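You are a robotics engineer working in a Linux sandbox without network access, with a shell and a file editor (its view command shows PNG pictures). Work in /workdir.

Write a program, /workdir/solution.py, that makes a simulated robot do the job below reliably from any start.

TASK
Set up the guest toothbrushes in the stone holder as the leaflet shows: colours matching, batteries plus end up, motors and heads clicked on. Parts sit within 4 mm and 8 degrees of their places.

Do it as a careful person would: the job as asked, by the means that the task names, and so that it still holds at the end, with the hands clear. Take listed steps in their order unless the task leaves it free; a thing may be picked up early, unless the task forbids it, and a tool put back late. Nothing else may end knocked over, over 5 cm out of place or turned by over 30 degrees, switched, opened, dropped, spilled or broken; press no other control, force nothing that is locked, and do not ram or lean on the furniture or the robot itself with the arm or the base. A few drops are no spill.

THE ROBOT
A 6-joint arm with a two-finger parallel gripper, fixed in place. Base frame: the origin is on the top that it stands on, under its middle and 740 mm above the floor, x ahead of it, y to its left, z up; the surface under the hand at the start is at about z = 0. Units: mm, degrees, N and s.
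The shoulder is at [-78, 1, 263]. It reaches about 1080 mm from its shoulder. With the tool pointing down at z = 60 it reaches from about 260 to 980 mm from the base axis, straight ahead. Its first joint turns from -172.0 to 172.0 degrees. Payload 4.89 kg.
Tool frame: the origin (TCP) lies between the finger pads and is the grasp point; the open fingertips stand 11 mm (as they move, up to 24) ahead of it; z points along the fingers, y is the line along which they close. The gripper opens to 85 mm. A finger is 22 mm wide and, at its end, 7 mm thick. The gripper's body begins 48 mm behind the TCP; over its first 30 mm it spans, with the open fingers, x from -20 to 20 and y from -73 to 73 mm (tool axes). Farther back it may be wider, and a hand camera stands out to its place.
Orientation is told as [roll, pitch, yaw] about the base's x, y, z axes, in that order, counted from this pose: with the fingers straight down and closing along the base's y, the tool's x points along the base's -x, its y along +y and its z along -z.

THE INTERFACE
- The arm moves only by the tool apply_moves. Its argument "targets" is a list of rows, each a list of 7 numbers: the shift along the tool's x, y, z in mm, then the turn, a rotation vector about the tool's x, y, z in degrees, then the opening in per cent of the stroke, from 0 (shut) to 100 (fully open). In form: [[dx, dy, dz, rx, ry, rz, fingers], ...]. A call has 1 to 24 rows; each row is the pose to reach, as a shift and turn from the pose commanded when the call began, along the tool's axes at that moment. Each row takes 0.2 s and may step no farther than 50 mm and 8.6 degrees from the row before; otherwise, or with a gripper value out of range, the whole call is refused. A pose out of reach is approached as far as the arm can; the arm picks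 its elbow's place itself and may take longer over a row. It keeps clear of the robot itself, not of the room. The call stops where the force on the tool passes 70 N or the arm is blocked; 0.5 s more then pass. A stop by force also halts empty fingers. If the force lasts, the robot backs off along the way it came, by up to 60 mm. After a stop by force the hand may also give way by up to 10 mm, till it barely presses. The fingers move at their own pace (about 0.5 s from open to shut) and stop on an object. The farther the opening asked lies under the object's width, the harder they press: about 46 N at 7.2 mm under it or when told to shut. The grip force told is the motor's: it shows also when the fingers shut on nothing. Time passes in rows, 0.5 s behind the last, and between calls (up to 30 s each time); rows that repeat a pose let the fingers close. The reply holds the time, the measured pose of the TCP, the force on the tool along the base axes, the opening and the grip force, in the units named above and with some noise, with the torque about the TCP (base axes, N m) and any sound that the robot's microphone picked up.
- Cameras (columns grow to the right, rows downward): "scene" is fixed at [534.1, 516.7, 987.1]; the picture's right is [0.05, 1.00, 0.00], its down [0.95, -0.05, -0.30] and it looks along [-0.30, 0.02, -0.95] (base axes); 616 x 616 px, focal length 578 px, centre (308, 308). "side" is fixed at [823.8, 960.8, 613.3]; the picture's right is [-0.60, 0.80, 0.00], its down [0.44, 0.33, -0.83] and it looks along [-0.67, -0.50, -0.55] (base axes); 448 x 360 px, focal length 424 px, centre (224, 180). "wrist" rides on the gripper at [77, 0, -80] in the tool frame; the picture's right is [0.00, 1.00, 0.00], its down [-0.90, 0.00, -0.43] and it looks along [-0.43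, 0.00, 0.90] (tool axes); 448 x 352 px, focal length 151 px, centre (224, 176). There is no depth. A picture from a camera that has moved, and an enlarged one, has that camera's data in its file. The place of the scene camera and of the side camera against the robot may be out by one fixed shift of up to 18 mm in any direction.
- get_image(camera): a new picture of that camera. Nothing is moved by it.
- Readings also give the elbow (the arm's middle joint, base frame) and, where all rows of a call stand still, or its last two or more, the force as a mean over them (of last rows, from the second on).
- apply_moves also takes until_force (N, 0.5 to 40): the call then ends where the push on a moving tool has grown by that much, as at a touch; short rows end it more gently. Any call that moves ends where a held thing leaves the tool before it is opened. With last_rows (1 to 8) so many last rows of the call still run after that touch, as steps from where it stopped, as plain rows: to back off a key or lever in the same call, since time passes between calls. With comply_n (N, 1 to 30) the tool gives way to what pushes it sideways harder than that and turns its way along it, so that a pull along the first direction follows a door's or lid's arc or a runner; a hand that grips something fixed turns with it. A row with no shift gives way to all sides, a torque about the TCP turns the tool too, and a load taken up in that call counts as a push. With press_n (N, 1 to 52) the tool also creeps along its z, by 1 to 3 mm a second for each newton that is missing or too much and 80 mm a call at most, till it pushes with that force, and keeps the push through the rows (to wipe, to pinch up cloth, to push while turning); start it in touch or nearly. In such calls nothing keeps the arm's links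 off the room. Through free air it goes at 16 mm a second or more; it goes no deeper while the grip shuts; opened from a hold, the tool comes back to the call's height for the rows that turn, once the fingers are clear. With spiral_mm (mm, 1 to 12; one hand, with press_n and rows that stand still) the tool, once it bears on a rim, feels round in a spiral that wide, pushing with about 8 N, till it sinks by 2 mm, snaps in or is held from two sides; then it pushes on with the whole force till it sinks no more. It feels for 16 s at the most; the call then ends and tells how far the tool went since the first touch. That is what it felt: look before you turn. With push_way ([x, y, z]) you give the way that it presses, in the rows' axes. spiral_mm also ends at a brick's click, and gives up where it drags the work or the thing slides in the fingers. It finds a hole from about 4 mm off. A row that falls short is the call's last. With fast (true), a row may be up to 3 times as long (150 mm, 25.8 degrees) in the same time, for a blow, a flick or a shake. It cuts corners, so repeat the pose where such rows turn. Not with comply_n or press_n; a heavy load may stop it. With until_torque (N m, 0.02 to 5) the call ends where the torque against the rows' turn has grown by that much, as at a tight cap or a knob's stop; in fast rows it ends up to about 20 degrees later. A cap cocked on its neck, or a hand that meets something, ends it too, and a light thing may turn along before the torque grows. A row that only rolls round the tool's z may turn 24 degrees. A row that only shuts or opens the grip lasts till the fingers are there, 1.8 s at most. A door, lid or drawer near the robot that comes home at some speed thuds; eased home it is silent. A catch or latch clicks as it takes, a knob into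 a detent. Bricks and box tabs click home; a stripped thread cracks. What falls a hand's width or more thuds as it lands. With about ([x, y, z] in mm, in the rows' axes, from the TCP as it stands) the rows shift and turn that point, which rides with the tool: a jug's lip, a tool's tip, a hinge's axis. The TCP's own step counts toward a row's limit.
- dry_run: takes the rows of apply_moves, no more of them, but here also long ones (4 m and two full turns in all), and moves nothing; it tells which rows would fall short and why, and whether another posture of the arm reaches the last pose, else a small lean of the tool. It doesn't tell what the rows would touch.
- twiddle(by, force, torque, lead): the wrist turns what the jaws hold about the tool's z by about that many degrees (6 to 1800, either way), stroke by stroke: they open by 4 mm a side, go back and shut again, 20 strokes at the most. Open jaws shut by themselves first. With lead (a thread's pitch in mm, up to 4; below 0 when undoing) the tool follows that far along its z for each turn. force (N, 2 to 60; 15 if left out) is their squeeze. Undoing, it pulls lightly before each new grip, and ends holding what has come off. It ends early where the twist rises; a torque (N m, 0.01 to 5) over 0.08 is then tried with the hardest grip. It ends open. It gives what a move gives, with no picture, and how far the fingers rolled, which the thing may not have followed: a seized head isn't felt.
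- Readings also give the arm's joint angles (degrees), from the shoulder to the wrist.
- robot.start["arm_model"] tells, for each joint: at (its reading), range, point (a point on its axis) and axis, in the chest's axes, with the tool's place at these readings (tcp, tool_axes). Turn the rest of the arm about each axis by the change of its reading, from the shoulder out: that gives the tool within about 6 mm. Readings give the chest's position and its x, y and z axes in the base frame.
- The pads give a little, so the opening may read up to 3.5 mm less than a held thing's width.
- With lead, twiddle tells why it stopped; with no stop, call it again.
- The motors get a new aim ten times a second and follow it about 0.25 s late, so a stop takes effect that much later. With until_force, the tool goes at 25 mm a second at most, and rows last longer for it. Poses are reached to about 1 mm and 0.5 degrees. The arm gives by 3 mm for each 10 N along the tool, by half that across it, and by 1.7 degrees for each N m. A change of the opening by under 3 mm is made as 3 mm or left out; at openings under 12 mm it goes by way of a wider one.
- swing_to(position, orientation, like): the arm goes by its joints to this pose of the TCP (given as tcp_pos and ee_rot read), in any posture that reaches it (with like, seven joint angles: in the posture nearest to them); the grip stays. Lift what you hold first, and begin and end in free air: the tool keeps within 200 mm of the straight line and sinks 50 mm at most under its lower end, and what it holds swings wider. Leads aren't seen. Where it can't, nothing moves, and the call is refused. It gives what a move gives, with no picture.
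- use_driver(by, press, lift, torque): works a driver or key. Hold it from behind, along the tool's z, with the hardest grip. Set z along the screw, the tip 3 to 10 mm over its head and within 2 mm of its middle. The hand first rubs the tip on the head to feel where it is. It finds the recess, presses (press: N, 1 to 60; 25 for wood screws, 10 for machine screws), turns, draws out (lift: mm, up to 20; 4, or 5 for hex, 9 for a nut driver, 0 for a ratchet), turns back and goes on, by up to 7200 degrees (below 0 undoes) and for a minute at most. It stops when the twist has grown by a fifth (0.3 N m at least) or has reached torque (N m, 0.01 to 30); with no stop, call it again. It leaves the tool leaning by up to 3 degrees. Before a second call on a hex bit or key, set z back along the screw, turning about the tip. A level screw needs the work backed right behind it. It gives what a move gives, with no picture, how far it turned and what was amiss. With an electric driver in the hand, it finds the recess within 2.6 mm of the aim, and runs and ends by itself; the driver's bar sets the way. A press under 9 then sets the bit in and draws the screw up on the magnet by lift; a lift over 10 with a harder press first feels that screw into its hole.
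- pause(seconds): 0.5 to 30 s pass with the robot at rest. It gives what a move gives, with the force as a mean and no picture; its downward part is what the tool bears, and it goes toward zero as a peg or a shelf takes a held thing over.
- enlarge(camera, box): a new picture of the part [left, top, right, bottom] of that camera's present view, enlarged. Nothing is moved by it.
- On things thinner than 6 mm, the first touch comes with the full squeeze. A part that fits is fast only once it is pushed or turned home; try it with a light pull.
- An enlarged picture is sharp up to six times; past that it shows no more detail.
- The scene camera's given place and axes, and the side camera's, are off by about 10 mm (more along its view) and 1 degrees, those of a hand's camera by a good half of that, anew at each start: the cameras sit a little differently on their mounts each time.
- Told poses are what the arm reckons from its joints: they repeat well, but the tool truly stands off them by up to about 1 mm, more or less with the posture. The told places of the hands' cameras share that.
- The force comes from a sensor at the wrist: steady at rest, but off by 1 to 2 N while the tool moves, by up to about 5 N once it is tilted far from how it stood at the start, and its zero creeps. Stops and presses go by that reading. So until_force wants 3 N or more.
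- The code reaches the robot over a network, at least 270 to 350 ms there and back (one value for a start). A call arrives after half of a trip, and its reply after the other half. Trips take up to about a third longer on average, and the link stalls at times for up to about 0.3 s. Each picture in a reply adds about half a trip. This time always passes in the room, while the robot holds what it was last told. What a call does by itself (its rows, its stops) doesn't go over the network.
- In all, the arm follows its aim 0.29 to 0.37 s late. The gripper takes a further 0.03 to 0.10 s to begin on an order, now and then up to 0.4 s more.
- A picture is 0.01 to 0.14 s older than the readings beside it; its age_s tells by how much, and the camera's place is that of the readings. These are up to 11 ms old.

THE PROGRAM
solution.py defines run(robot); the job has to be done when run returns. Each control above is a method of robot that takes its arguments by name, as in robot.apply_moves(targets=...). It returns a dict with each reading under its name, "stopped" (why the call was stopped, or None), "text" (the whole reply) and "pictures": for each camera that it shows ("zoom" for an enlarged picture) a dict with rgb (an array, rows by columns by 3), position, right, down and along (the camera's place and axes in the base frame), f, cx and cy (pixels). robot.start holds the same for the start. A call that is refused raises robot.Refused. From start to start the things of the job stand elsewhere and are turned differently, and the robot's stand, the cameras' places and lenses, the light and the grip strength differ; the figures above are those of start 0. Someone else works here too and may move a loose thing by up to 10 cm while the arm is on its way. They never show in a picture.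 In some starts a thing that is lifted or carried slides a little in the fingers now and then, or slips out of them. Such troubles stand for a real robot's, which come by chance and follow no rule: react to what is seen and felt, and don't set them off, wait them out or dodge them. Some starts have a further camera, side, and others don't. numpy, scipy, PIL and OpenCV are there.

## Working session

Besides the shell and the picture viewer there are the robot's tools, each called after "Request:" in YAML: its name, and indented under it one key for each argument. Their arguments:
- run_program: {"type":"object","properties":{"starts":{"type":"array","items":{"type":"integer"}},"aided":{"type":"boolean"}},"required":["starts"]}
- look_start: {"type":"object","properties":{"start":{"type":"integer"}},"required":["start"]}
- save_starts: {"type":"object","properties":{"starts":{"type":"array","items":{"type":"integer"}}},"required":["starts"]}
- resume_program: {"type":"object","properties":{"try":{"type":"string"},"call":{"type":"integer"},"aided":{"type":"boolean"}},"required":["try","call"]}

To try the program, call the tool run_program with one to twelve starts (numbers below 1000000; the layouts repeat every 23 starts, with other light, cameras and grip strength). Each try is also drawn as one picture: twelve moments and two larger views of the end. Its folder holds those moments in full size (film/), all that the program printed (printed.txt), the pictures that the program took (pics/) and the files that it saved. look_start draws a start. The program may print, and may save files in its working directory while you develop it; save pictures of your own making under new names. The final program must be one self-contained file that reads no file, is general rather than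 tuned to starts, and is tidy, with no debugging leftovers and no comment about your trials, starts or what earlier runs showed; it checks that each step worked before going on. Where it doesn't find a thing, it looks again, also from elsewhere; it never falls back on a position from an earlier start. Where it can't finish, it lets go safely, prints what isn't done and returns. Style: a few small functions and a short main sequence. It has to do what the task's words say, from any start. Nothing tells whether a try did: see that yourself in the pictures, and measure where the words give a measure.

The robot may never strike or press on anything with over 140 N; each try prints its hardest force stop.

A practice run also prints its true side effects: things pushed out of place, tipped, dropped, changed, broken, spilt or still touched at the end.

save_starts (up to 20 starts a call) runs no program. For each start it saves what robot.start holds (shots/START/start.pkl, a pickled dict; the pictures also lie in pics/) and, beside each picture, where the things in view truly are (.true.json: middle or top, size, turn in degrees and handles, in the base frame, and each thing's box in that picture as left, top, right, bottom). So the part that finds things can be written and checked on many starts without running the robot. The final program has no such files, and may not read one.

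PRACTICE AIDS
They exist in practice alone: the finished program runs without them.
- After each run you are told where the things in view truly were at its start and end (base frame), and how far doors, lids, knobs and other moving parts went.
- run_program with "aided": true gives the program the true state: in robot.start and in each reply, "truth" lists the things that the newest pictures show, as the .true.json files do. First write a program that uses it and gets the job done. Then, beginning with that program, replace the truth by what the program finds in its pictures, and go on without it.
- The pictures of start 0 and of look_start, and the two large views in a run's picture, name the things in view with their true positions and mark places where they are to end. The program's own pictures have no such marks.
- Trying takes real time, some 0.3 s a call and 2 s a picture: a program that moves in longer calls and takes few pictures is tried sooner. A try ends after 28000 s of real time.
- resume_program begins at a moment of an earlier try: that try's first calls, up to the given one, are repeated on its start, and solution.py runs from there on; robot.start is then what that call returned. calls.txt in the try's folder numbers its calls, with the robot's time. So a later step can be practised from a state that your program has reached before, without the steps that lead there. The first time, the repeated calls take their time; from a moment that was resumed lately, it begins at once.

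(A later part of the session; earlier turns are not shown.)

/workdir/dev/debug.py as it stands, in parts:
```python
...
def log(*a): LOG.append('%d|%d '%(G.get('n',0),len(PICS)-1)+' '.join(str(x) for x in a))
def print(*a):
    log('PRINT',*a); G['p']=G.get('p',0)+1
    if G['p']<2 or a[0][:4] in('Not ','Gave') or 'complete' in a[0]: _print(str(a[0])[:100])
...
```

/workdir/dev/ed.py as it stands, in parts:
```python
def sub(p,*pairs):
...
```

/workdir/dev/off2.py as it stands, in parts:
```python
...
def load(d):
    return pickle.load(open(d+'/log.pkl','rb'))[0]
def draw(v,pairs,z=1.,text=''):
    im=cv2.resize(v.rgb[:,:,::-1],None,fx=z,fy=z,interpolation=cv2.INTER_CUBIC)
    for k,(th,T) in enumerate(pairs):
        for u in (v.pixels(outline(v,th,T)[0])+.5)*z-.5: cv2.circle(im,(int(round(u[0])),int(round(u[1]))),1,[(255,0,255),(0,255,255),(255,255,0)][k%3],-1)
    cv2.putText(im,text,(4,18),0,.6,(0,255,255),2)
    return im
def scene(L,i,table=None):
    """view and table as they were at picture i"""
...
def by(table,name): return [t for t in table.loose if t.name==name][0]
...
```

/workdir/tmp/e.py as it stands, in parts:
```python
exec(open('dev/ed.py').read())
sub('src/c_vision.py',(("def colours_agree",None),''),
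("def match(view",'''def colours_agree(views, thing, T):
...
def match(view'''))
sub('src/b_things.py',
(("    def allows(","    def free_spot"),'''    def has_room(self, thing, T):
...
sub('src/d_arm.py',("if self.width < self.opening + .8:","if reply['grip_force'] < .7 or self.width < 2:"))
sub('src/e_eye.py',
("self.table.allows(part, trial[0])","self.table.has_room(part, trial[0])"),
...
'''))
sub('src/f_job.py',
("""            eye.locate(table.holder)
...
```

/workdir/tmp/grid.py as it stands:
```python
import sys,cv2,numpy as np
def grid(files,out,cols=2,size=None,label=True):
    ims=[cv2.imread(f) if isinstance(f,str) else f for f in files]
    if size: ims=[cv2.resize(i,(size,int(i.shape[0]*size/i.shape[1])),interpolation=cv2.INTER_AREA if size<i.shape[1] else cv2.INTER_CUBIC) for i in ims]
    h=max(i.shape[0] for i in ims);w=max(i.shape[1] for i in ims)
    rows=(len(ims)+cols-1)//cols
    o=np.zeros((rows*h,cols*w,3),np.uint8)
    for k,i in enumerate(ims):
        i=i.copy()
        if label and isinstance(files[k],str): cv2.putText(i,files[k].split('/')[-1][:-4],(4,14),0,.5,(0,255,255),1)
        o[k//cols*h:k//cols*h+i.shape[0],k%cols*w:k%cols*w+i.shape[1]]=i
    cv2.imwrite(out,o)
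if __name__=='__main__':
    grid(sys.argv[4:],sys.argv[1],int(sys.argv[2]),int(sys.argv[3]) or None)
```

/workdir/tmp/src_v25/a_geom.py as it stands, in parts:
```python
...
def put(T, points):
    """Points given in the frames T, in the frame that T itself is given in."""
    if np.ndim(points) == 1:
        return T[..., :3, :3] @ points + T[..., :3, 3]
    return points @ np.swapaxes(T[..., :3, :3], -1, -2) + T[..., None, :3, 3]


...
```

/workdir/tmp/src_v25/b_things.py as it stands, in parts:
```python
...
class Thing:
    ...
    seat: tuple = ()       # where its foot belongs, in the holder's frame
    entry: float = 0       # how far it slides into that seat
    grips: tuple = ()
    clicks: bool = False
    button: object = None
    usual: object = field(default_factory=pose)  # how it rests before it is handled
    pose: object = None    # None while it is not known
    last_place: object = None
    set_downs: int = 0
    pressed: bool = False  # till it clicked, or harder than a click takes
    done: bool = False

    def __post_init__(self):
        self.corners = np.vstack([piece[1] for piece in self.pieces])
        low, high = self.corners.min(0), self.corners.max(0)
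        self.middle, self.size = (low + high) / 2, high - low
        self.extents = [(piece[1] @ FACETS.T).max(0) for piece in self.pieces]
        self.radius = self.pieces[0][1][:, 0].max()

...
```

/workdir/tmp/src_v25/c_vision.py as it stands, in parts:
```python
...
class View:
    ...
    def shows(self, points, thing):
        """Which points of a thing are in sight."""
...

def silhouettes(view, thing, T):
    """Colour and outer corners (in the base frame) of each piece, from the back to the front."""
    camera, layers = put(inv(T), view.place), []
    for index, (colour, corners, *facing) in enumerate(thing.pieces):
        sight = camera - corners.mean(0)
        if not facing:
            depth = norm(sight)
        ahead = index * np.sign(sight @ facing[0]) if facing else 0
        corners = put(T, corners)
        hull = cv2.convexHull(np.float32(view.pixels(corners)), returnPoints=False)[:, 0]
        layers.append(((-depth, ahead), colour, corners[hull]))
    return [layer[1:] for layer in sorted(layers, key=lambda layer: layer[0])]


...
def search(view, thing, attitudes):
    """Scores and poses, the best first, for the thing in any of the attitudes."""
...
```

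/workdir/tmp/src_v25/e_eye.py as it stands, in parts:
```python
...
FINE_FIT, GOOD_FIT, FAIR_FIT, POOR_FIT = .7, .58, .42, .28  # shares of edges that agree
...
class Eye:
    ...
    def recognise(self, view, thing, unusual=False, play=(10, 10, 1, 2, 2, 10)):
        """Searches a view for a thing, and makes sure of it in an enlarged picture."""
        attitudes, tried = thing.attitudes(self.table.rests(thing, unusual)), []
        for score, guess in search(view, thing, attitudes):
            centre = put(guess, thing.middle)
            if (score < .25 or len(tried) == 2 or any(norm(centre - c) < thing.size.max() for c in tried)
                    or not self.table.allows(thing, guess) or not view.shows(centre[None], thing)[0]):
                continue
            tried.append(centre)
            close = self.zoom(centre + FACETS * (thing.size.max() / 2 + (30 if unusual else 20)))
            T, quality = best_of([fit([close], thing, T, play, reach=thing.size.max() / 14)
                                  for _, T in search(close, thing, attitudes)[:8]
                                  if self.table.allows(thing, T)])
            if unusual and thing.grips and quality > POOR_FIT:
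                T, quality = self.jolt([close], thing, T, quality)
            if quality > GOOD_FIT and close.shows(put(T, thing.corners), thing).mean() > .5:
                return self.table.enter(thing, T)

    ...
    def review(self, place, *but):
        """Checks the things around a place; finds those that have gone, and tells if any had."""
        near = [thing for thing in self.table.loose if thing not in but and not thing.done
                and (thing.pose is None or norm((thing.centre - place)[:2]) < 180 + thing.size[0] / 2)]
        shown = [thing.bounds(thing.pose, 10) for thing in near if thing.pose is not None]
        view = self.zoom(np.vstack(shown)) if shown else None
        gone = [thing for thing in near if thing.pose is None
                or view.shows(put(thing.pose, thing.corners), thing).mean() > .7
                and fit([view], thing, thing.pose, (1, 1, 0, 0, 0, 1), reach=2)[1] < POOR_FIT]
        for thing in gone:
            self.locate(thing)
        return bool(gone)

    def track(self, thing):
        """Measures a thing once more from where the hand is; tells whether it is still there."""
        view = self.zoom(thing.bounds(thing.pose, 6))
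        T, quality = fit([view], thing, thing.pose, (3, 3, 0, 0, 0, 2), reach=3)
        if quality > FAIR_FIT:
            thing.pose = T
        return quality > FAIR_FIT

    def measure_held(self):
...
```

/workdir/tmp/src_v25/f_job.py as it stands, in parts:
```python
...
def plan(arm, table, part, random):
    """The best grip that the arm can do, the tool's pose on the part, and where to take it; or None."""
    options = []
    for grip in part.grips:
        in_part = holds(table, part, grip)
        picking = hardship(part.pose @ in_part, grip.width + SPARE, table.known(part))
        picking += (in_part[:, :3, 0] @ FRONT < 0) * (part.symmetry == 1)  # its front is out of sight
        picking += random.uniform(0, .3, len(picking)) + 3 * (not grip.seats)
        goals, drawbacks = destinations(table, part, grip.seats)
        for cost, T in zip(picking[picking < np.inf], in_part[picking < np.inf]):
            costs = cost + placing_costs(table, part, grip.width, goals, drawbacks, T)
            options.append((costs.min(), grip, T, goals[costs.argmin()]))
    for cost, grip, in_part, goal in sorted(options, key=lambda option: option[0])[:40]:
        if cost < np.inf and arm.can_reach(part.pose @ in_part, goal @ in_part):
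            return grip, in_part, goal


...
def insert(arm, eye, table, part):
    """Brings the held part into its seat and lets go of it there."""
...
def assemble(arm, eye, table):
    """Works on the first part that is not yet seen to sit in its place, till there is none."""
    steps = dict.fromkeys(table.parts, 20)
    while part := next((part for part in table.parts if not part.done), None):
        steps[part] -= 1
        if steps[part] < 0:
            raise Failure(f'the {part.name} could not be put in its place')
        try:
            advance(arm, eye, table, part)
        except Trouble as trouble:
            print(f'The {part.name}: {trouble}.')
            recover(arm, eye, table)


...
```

View /workdir/tmp/a.png

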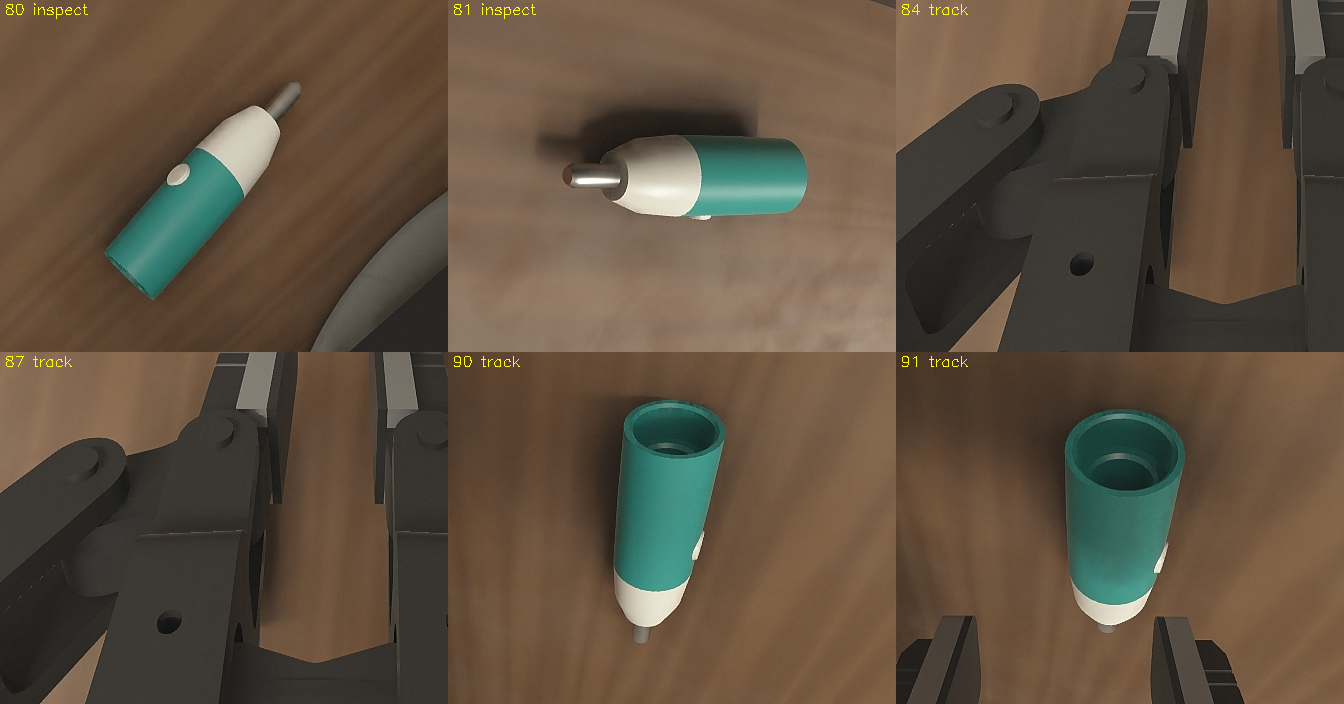

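```bash
cd /workdir && python3 - <<'E'
import sys; sys.path.insert(0,'dev')
from ed import sub
sub('src/e_eye.py',
('''        """Measures a thing once more from where the hand is; tells whether it is still there."""''','''        """Measures a thing once more from where the hand is; False if it is seen to have gone."""'''),
('''            thing.pose = T
        return quality > FAIR_FIT
''','''            thing.pose = T
        return quality > FAIR_FIT or view.share_shown(thing, thing.pose) < .2
'''),
("close.shows(put(T, thing.corners), thing).mean() > .5","close.share_shown(thing, T) > .5"),
("view.shows(put(thing.pose, thing.corners), thing).mean() > .7","view.share_shown(thing, thing.pose) > .7"))
sub('src/c_vision.py',
('''

def silhouettes(''','''
    def share_shown(self, thing, T):
        return self.shows(put(T, thing.corners), thing).mean()


def silhouettes('''))
sub('src/b_things.py',("    set_downs: int = 0\n","    set_downs: int = 0\n    setbacks: int = 0\n"))
sub('src/f_job.py',
("""    options = []
    for grip in part.grips:""","""    options, variety = [], min(.3 * 2 ** part.setbacks, 10)
    for grip in part.grips:"""),
("random.uniform(0, .3, len(picking))","random.uniform(0, variety, len(picking))"),
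("""            print(f'The {part.name}: {trouble}.')
""","""            print(f'The {part.name}: {trouble}.')
            part.setbacks += 1
"""))
E
grep -n "False\|review\|SHORT" runs/025_*/log.txt | cut -c10-190 | grep -v start106; python3 tmp/yawerr.py 025; cat > tmp/qs.py <<'E'
import re,glob,sys,numpy as np
D={}
for f in [f for p in sys.argv[1:] for f in glob.glob(f'runs/{p}*/log.txt')]:
    for l in open(f):
        m=re.search(r'(inspect|track) (.*?)( True)? \((\S+) (\S+) (\S+) \| tilt (\S+) yaw (\S+)\) q(\S+)',l)
        if m: D.setdefault((m[1],'battery' if m[2][0]=='b' else m[2].split()[-1],int(round(float(m[6])/10))),[]).append(float(m[9]))
        m=re.search(r'bearings.* q(\S+)',l)
        if m: D.setdefault(('bearings',),[]).append(float(m[1]))
        m=re.search(r'recognise (.*?) \(.*\) (\S+)',l)
        if m: D.setdefault(('rec','battery' if m[1][0]=='b' else m[1].split()[-1]),[]).append(float(m[2]))
for k in sorted(D): print(k,len(D[k]),sorted(D[k])[:3],np.median(D[k]))
E
python3 tmp/qs.py 025
```

```text
start100/log.txt:74:257|104 inspect battery for the orange handle False (325.9 387.3 72.9 | tilt 0.3 yaw -122.9) q0.23 
start100/log.txt:75:260|105 inspect battery for the orange handle False (325.9 387.3 72.9 | tilt 0.3 yaw -122.9) q0.31 
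start104/log.txt:29:86|57  SHORT apply_moves row 7 (row 7: the arm would meet the robot's body; short by 5.0 mm and 2.0 degrees)
start107/log.txt:49:179|58 inspect battery for the teal handle False (409.7 595.3 70.8 | tilt 0.2 yaw -58.6) q0.34 
start107/log.txt:50:182|59 inspect battery for the teal handle False (409.7 595.3 70.8 | tilt 0.2 yaw -58.6) q0.37 
start109/log.txt:103:453|127 inspect orange motor False (-60.5 420.2 0.0 | tilt 0.0 yaw 163.1) q0.80 
('bearings',) 12 [0.82, 0.83, 0.84] 0.86
('inspect', 'False', 0) 1 [0.8] 0.8
('inspect', 'battery', 0) 24 [0.74, 0.78, 0.78] 0.855
('inspect', 'battery', 1) 2 [0.68, 0.71] 0.6950000000000001
('inspect', 'battery', 4) 24 [0.68, 0.68, 0.69] 0.73
('inspect', 'battery', 7) 4 [0.23, 0.31, 0.34] 0.325
('inspect', 'cup', 0) 12 [0.8, 0.8, 0.81] 0.825
('inspect', 'cup', 2) 12 [0.92, 0.93, 0.95] 0.95
('inspect', 'handle', 0) 24 [0.65, 0.79, 0.83] 0.86
('inspect', 'handle', 1) 24 [0.76, 0.78, 0.78] 0.8200000000000001
('inspect', 'head', 2) 24 [0.74, 0.78, 0.8] 0.86
('inspect', 'head', 14) 48 [0.71, 0.77, 0.78] 0.87
('inspect', 'motor', 0) 26 [0.79, 0.79, 0.8] 0.87
('inspect', 'motor', 1) 37 [0.76, 0.77, 0.79] 0.84
('inspect', 'motor', 2) 1 [0.74] 0.74
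('inspect', 'motor', 7) 48 [0.61, 0.7, 0.72] 0.79
('inspect', 'toothpaste', 0) 12 [0.82, 0.84, 0.84] 0.865
('inspect', 'toothpaste', 2) 24 [0.7, 0.73, 0.74] 0.835
('rec', 'battery') 26 [0.7, 0.76, 0.77] 0.845
('rec', 'block') 12 [0.79, 0.82, 0.82] 0.83
('rec', 'cup') 12 [0.81, 0.83, 0.85] 0.88
('rec', 'handle') 24 [0.8, 0.86, 0.87] 0.93
('rec', 'head') 24 [0.78, 0.83, 0.83] 0.925
('rec', 'holder') 12 [0.77, 0.78, 0.78] 0.83
('rec', 'motor') 28 [0.8, 0.8, 0.82] 0.86
('rec', 'toothpaste') 12 [0.81, 0.84, 0.85] 0.9299999999999999
('track', 'battery', 0) 48 [0.72, 0.73, 0.73] 0.79
('track', 'battery', 1) 4 [0.65, 0.67, 0.76] 0.7150000000000001
('track', 'cup', 0) 24 [0.75, 0.8, 0.81] 0.84
('track', 'handle', 0) 48 [0.78, 0.79, 0.79] 0.85
('track', 'handle', 1) 60 [0.58, 0.63, 0.66] 0.77
('track', 'head', 2) 48 [0.76, 0.78, 0.79] 0.82
('track', 'holder', 0) 50 [0.76, 0.76, 0.79] 0.9
('track', 'motor', 0) 52 [0.71, 0.75, 0.75] 0.81
('track', 'motor', 1) 70 [0.0, 0.0, 0.71] 0.85
('track', 'motor', 2) 2 [0.67, 0.85] 0.76
('track', 'motor', 7) 24 [0.59, 0.6, 0.62] 0.675
('track', 'toothpaste', 0) 24 [0.75, 0.76, 0.77] 0.8
```

```bash
cd /workdir && sed -n 62,92p runs/025_start100/log.txt | cut -c1-200; echo; sed -n 38,64p runs/025_start107/log.txt | cut -c1-200
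```

```text
214|93 inspect battery for the teal handle True (336.6 329.6 37.9 | tilt 0.5 yaw -109.0) q0.80 
220|95 inspect battery for the orange handle True (134.6 903.7 0.0 | tilt 0.0 yaw -2.3) q0.84 
222|96 PLAN battery for the orange handle h 45 lean 10 room 20.0 19.9 goal (326.0 386.6 38.0 | tilt 0.0 yaw -122.8)
225|97  track battery for the orange handle (134.9 903.6 0.0 | tilt 0.0 yaw -2.3) q0.90 
227|98  track battery for the orange handle (135.2 903.6 0.0 | tilt 0.0 yaw -2.3) q0.93 
235|98  took 14.0 35.6 [ 7.5 -0.2 56.9] [-10.1   0.2 -56.4]
241|100  track orange handle (325.7 386.3 7.5 | tilt 0.4 yaw -4.0) q0.77 
242|101  held shift 3.9 [ 6.1 -0.3 60.5] [-14.1   0.3 -55.5] 14.0 [65, 40, 29] 65 
244|102  track orange handle (325.9 386.3 7.5 | tilt 0.4 yaw -4.0) q0.79 
245|103  held shift 0.8 [ 5.6 -0.2 61.2] [-14.7   0.4 -55.4] 14.0 [67, 57, 28] 67 
252|103  stop stopped in row 7: touch pos None [317.6, 393.4, 133.5] [0.1, 0.8, 1.2] 14.0
252|103  let go (325.9 387.3 72.9 | tilt 0.3 yaw -122.9) [0.1, 0.8, 1.2]
257|104 inspect battery for the orange handle False (325.9 387.3 72.9 | tilt 0.3 yaw -122.9) q0.23 
260|105 inspect battery for the orange handle False (325.9 387.3 72.9 | tilt 0.3 yaw -122.9) q0.31 
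264|107 recognise battery for the orange handle (462.8 362.6 5.8 | tilt 88.2 yaw 100.2) 0.76 
273|109 inspect battery for the orange handle True (463.2 362.0 6.8 | tilt 89.9 yaw 100.0) q0.71 
275|110 PLAN battery for the orange handle h 45 lean 50 room 20.0 20.0 goal (326.1 386.7 38.0 | tilt 0.0 yaw -2.8)
280|111  track battery for the orange handle (463.3 361.9 6.8 | tilt 89.9 yaw 100.2) q0.76 
282|112  track battery for the orange handle (463.5 361.8 6.8 | tilt 89.9 yaw 100.2) q0.80 
286|112  took 14.0 36.6 [27.  -0.  50.8] [-43.9   0.  -36.8]
291|114  track orange handle (324.5 386.7 7.5 | tilt 0.4 yaw -4.1) q0.77 
292|115  held shift 2.5 [25.2  0.1 52.6] [-43.7   0.  -37.1] 14.0 [74, 43, 43] 74 
297|115  stop stopped in row 6: touch pos None [300.7, 388.9, 129.3] [1.8, 1.6, 1.1] 14.0
299|116  track orange handle (324.8 386.6 7.5 | tilt 0.4 yaw -4.3) q0.78 
300|117  held shift 0.8 [25.8  0.2 52.1] [-44.7   0.  -35.8] 14.0 [68, 44, 42] 70 
307|117  stop stopped in row 7: touch pos None [300.8, 389.4, 128.5] [1.6, 1.1, 1.2] 14.0
308|117  stop None None [298.2, 388.1, 127.2] [4.0, 1.0, 8.3] 14.0
310|118  track orange handle (325.7 386.7 7.5 | tilt 0.4 yaw -4.4) q0.75 
311|119  held shift 4.3 [27.4  0.5 48.1] [-48.3   0.3 -30.8] 14.0 [67, 43, 45] 71 
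313|120  track orange handle (326.0 386.5 7.5 | tilt 0.4 yaw -4.3) q0.77 
314|121  held shift 0.6 [27.3  0.1 48.5] [-47.4   0.3 -32.2] 14.0 [64, 41, 45] 66 

145|50 inspect battery for the teal handle True (145.0 868.8 0.0 | tilt 0.0 yaw 1.4) q0.85 
147|51 PLAN battery for the teal handle h 45 lean 0 room 20.0 20.0 goal (410.4 594.5 38.0 | tilt 0.0 yaw -58.5)
151|52  track battery for the teal handle (145.2 868.7 0.0 | tilt 0.0 yaw 1.4) q0.74 
153|53  track battery for the teal handle (145.1 869.0 0.0 | tilt 0.0 yaw 1.4) q0.75 
161|53  took 14.0 42.3 [-0.1 -0.1 58.4] [  0.1   0.1 -57.3]
166|54  track teal handle (409.6 594.6 7.9 | tilt 0.5 yaw -27.8) q0.78 
167|55  held shift 5.1 [-1.8 -0.5 63.2] [ -3.    0.8 -57.2] 14.0 [56, 55, 39] 60 
169|56  track teal handle (409.7 594.4 7.9 | tilt 0.5 yaw -27.8) q0.84 
170|57  held shift 0.9 [-2.2 -0.8 63.8] [ -3.4   1.  -57.2] 14.0 [63, 54, 34] 64 
173|57  stop stopped in row 8: touch pos None [403.8, 595.2, 134.4] [-0.7, -0.9, 0.5] 14.0
173|57  let go (409.7 595.3 70.8 | tilt 0.2 yaw -58.6) [-0.7, -0.9, 0.5]
179|58 inspect battery for the teal handle False (409.7 595.3 70.8 | tilt 0.2 yaw -58.6) q0.34 
182|59 inspect battery for the teal handle False (409.7 595.3 70.8 | tilt 0.2 yaw -58.6) q0.37 
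186|61 recognise battery for the teal handle (542.8 539.3 5.4 | tilt 87.1 yaw 147.1) 0.7 
194|63 inspect battery for the teal handle True (542.8 538.6 7.1 | tilt 89.5 yaw 145.7) q0.68 
196|64 PLAN battery for the teal handle h 45 lean 75 room 20.0 20.0 goal (410.3 594.4 38.0 | tilt 0.0 yaw 151.5)
200|65  track battery for the teal handle (542.7 538.5 7.1 | tilt 89.5 yaw 146.0) q0.65 
202|66  track battery for the teal handle (542.9 538.9 7.1 | tilt 89.5 yaw 146.0) q0.67 
210|66  took 14.0 35.8 [40.9 -0.  33.8] [-55.2   0.  -15.2]
216|67  track teal handle (410.3 594.6 7.9 | tilt 0.5 yaw -27.8) q0.84 
217|68  held shift 5.4 [37.6  0.4 38. ] [-55.1  -0.  -15.8] 14.0 [57, 30, 36] 58 
219|69  track teal handle (410.3 594.3 7.9 | tilt 0.5 yaw -28.0) q0.81 
220|70  held shift 7.4 [40.9  0.2 31.4] [-56.7  -0.   -8.4] 14.0 [58, 29, 36] 58 
222|71  track teal handle (410.4 594.3 7.9 | tilt 0.5 yaw -27.6) q0.78 
223|72  held shift 0.8 [41.2 -0.2 30.8] [-56.8  -0.   -7.8] 14.0 [58, 30, 36] 58 
230|72  stop stopped in row 7: touch pos None [432.3, 582.2, 119.9] [-2.0, -2.5, -1.3] 14.0
231|72  stop stopped in row 3: it sank and bears again, or is held from two sides; the commanded pose i None [435.1, 580.8, 107.7] [-2.9, -1.7, -1.6] 13.6
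```

```bash
cd /workdir && for f in runs/025_*/log.txt runs/02[03]_*/log.txt runs/019_*/log.txt; do awk -v f=$f '/PLAN/{b=($0~/battery/)} b&&/took/{t=$0} b&&/held shift/{split(f,a,"/"); if($4>1.5) print a[2], $0}' $f; done | cut -c1-170; cat > tmp/t37.py <<'E'
exec(open('dev/off2.py').read())
ims=[]
for d,n,idx in (('025_start100','battery for the orange handle',(101,115,119)),('025_start107','battery for the teal handle',(55,68,70))):
  L=load('runs/'+d)
  for i in idx:
    v,tb=scene(L,i); p=by(tb,n); T=L[i]['tool']@inv(L[i+1]['tool'])@L[i+1]['poses'][n]
    ims.append(draw(v,[(p,p.pose),(p,T)],1.4,str(i)))
grid(ims,'tmp/a.png',3,None)
E
python3 tmp/t37.py
```

```text
025_start100 242|101  held shift 3.9 [ 6.1 -0.3 60.5] [-14.1   0.3 -55.5] 14.0 [65, 40, 29] 65 
025_start100 292|115  held shift 2.5 [25.2  0.1 52.6] [-43.7   0.  -37.1] 14.0 [74, 43, 43] 74 
025_start100 311|119  held shift 4.3 [27.4  0.5 48.1] [-48.3   0.3 -30.8] 14.0 [67, 43, 45] 71 
025_start107 167|55  held shift 5.1 [-1.8 -0.5 63.2] [ -3.    0.8 -57.2] 14.0 [56, 55, 39] 60 
025_start107 217|68  held shift 5.4 [37.6  0.4 38. ] [-55.1  -0.  -15.8] 14.0 [57, 30, 36] 58 
025_start107 220|70  held shift 7.4 [40.9  0.2 31.4] [-56.7  -0.   -8.4] 14.0 [58, 29, 36] 58 
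025_start107 267|82  held shift 5.2 [-2.6  0.6 62.9] [ -3.3  -0.4 -57.2] 14.0 [53, 51, 32] 53 
025_start108 203|70  held shift 5.5 [17.7  0.2 61.2] [-19.1  -0.1 -54. ] 13.4 [57, 82, 46] 82 
020_start16 209|70  held shift 1.8 [15.1  0.2 57.3] [-22.5  -0.1 -52.7] 14.0 [69, 53, 39] 69 err [ 2.2  0.1 -2.3] yaw 20.0 tilt 0
020_start3 242|99  held shift 4.6 [-0.8  0.6 63.1] [  1.5  -0.2 -57.3] 13.6 [53, 61, 36] 63 err [-0.  -0.2 -0.2] yaw 45.0 tilt 0
023_start15 175|61  held shift 4.8 [-1.7 -0.2 63. ] [ -3.1   0.7 -57.2] 14.0 [54, 56, 32] 58 err [ 3.9 -0.4 -5.1] yaw -161.0 tilt 0
023_start15 225|74  held shift 2.9 [31.   0.1 47.3] [-49.3   0.  -29.2] 14.0 [55, 35, 36] 55 err [1.  3.2 0.2] yaw 139.0 tilt 1
023_start19 330|90  held shift 16.3 [-24.8  -1.7  67.4] [ 34.8   1.  -45.5] 14.0 [49, 49, 50] 67 err [-7.2 -4.5 -8.9] yaw -31.0 tilt 1
023_start19 345|95  held shift 6.8 [-24.6  -1.6  74.1] [ 30.6   0.9 -48.4] 14.0 [76, 76, 75] 92 err [ -4.9   6.6 -15.8] yaw -118.0 tilt 12
023_start19 404|111  held shift 3.6 [24.7  0.7 53. ] [-42.3   0.2 -38.7] 14.0 [76, 38, 39] 77 err [-2.5  0.1 -0.2] yaw -59.0 tilt 1
023_start19 414|115  held shift 2.0 [25.2  0.3 51.3] [-44.2   0.1 -36.5] 13.6 [73, 37, 41] 73 err [-3.3 -0.1 -0.5] yaw -65.0 tilt 7
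023_start19 421|117  held shift 3.2 [25.2  0.1 48.1] [-46.2   0.1 -33.9] 13.6 [72, 34, 41] 73 err [-3.5  0.5 -0.9] yaw -64.0 tilt 8
023_start8 301|109  held shift 5.4 [-19.8   0.4  60.4] [ 34.3  -0.1 -45.9] 13.5 [73, 87, 83] 87 err [-0.1 -2.2 -4.1] yaw 102.0 tilt 1
023_start8 345|121  held shift 3.1 [ 7. -0. 61.] [-13.9   0.6 -55.6] 13.5 [59, 38, 24] 59 err [ 2.9 -0.  -3.4] yaw 166.0 tilt 0
023_start8 425|140  held shift 5.4 [-45.1   0.3  37.6] [ 56.1  -0.  -11.9] 14.0 [46, 41, 26] 46 err [-2.  -2.9 -5.7] yaw -8.0 tilt 1
023_start8 428|142  held shift 2.0 [-46.7   0.4  38.9] [ 56.2  -0.2 -11.2] 14.0 [51, 51, 20] 51 err [-3.  -3.9 -6.8] yaw -7.0 tilt 3
```

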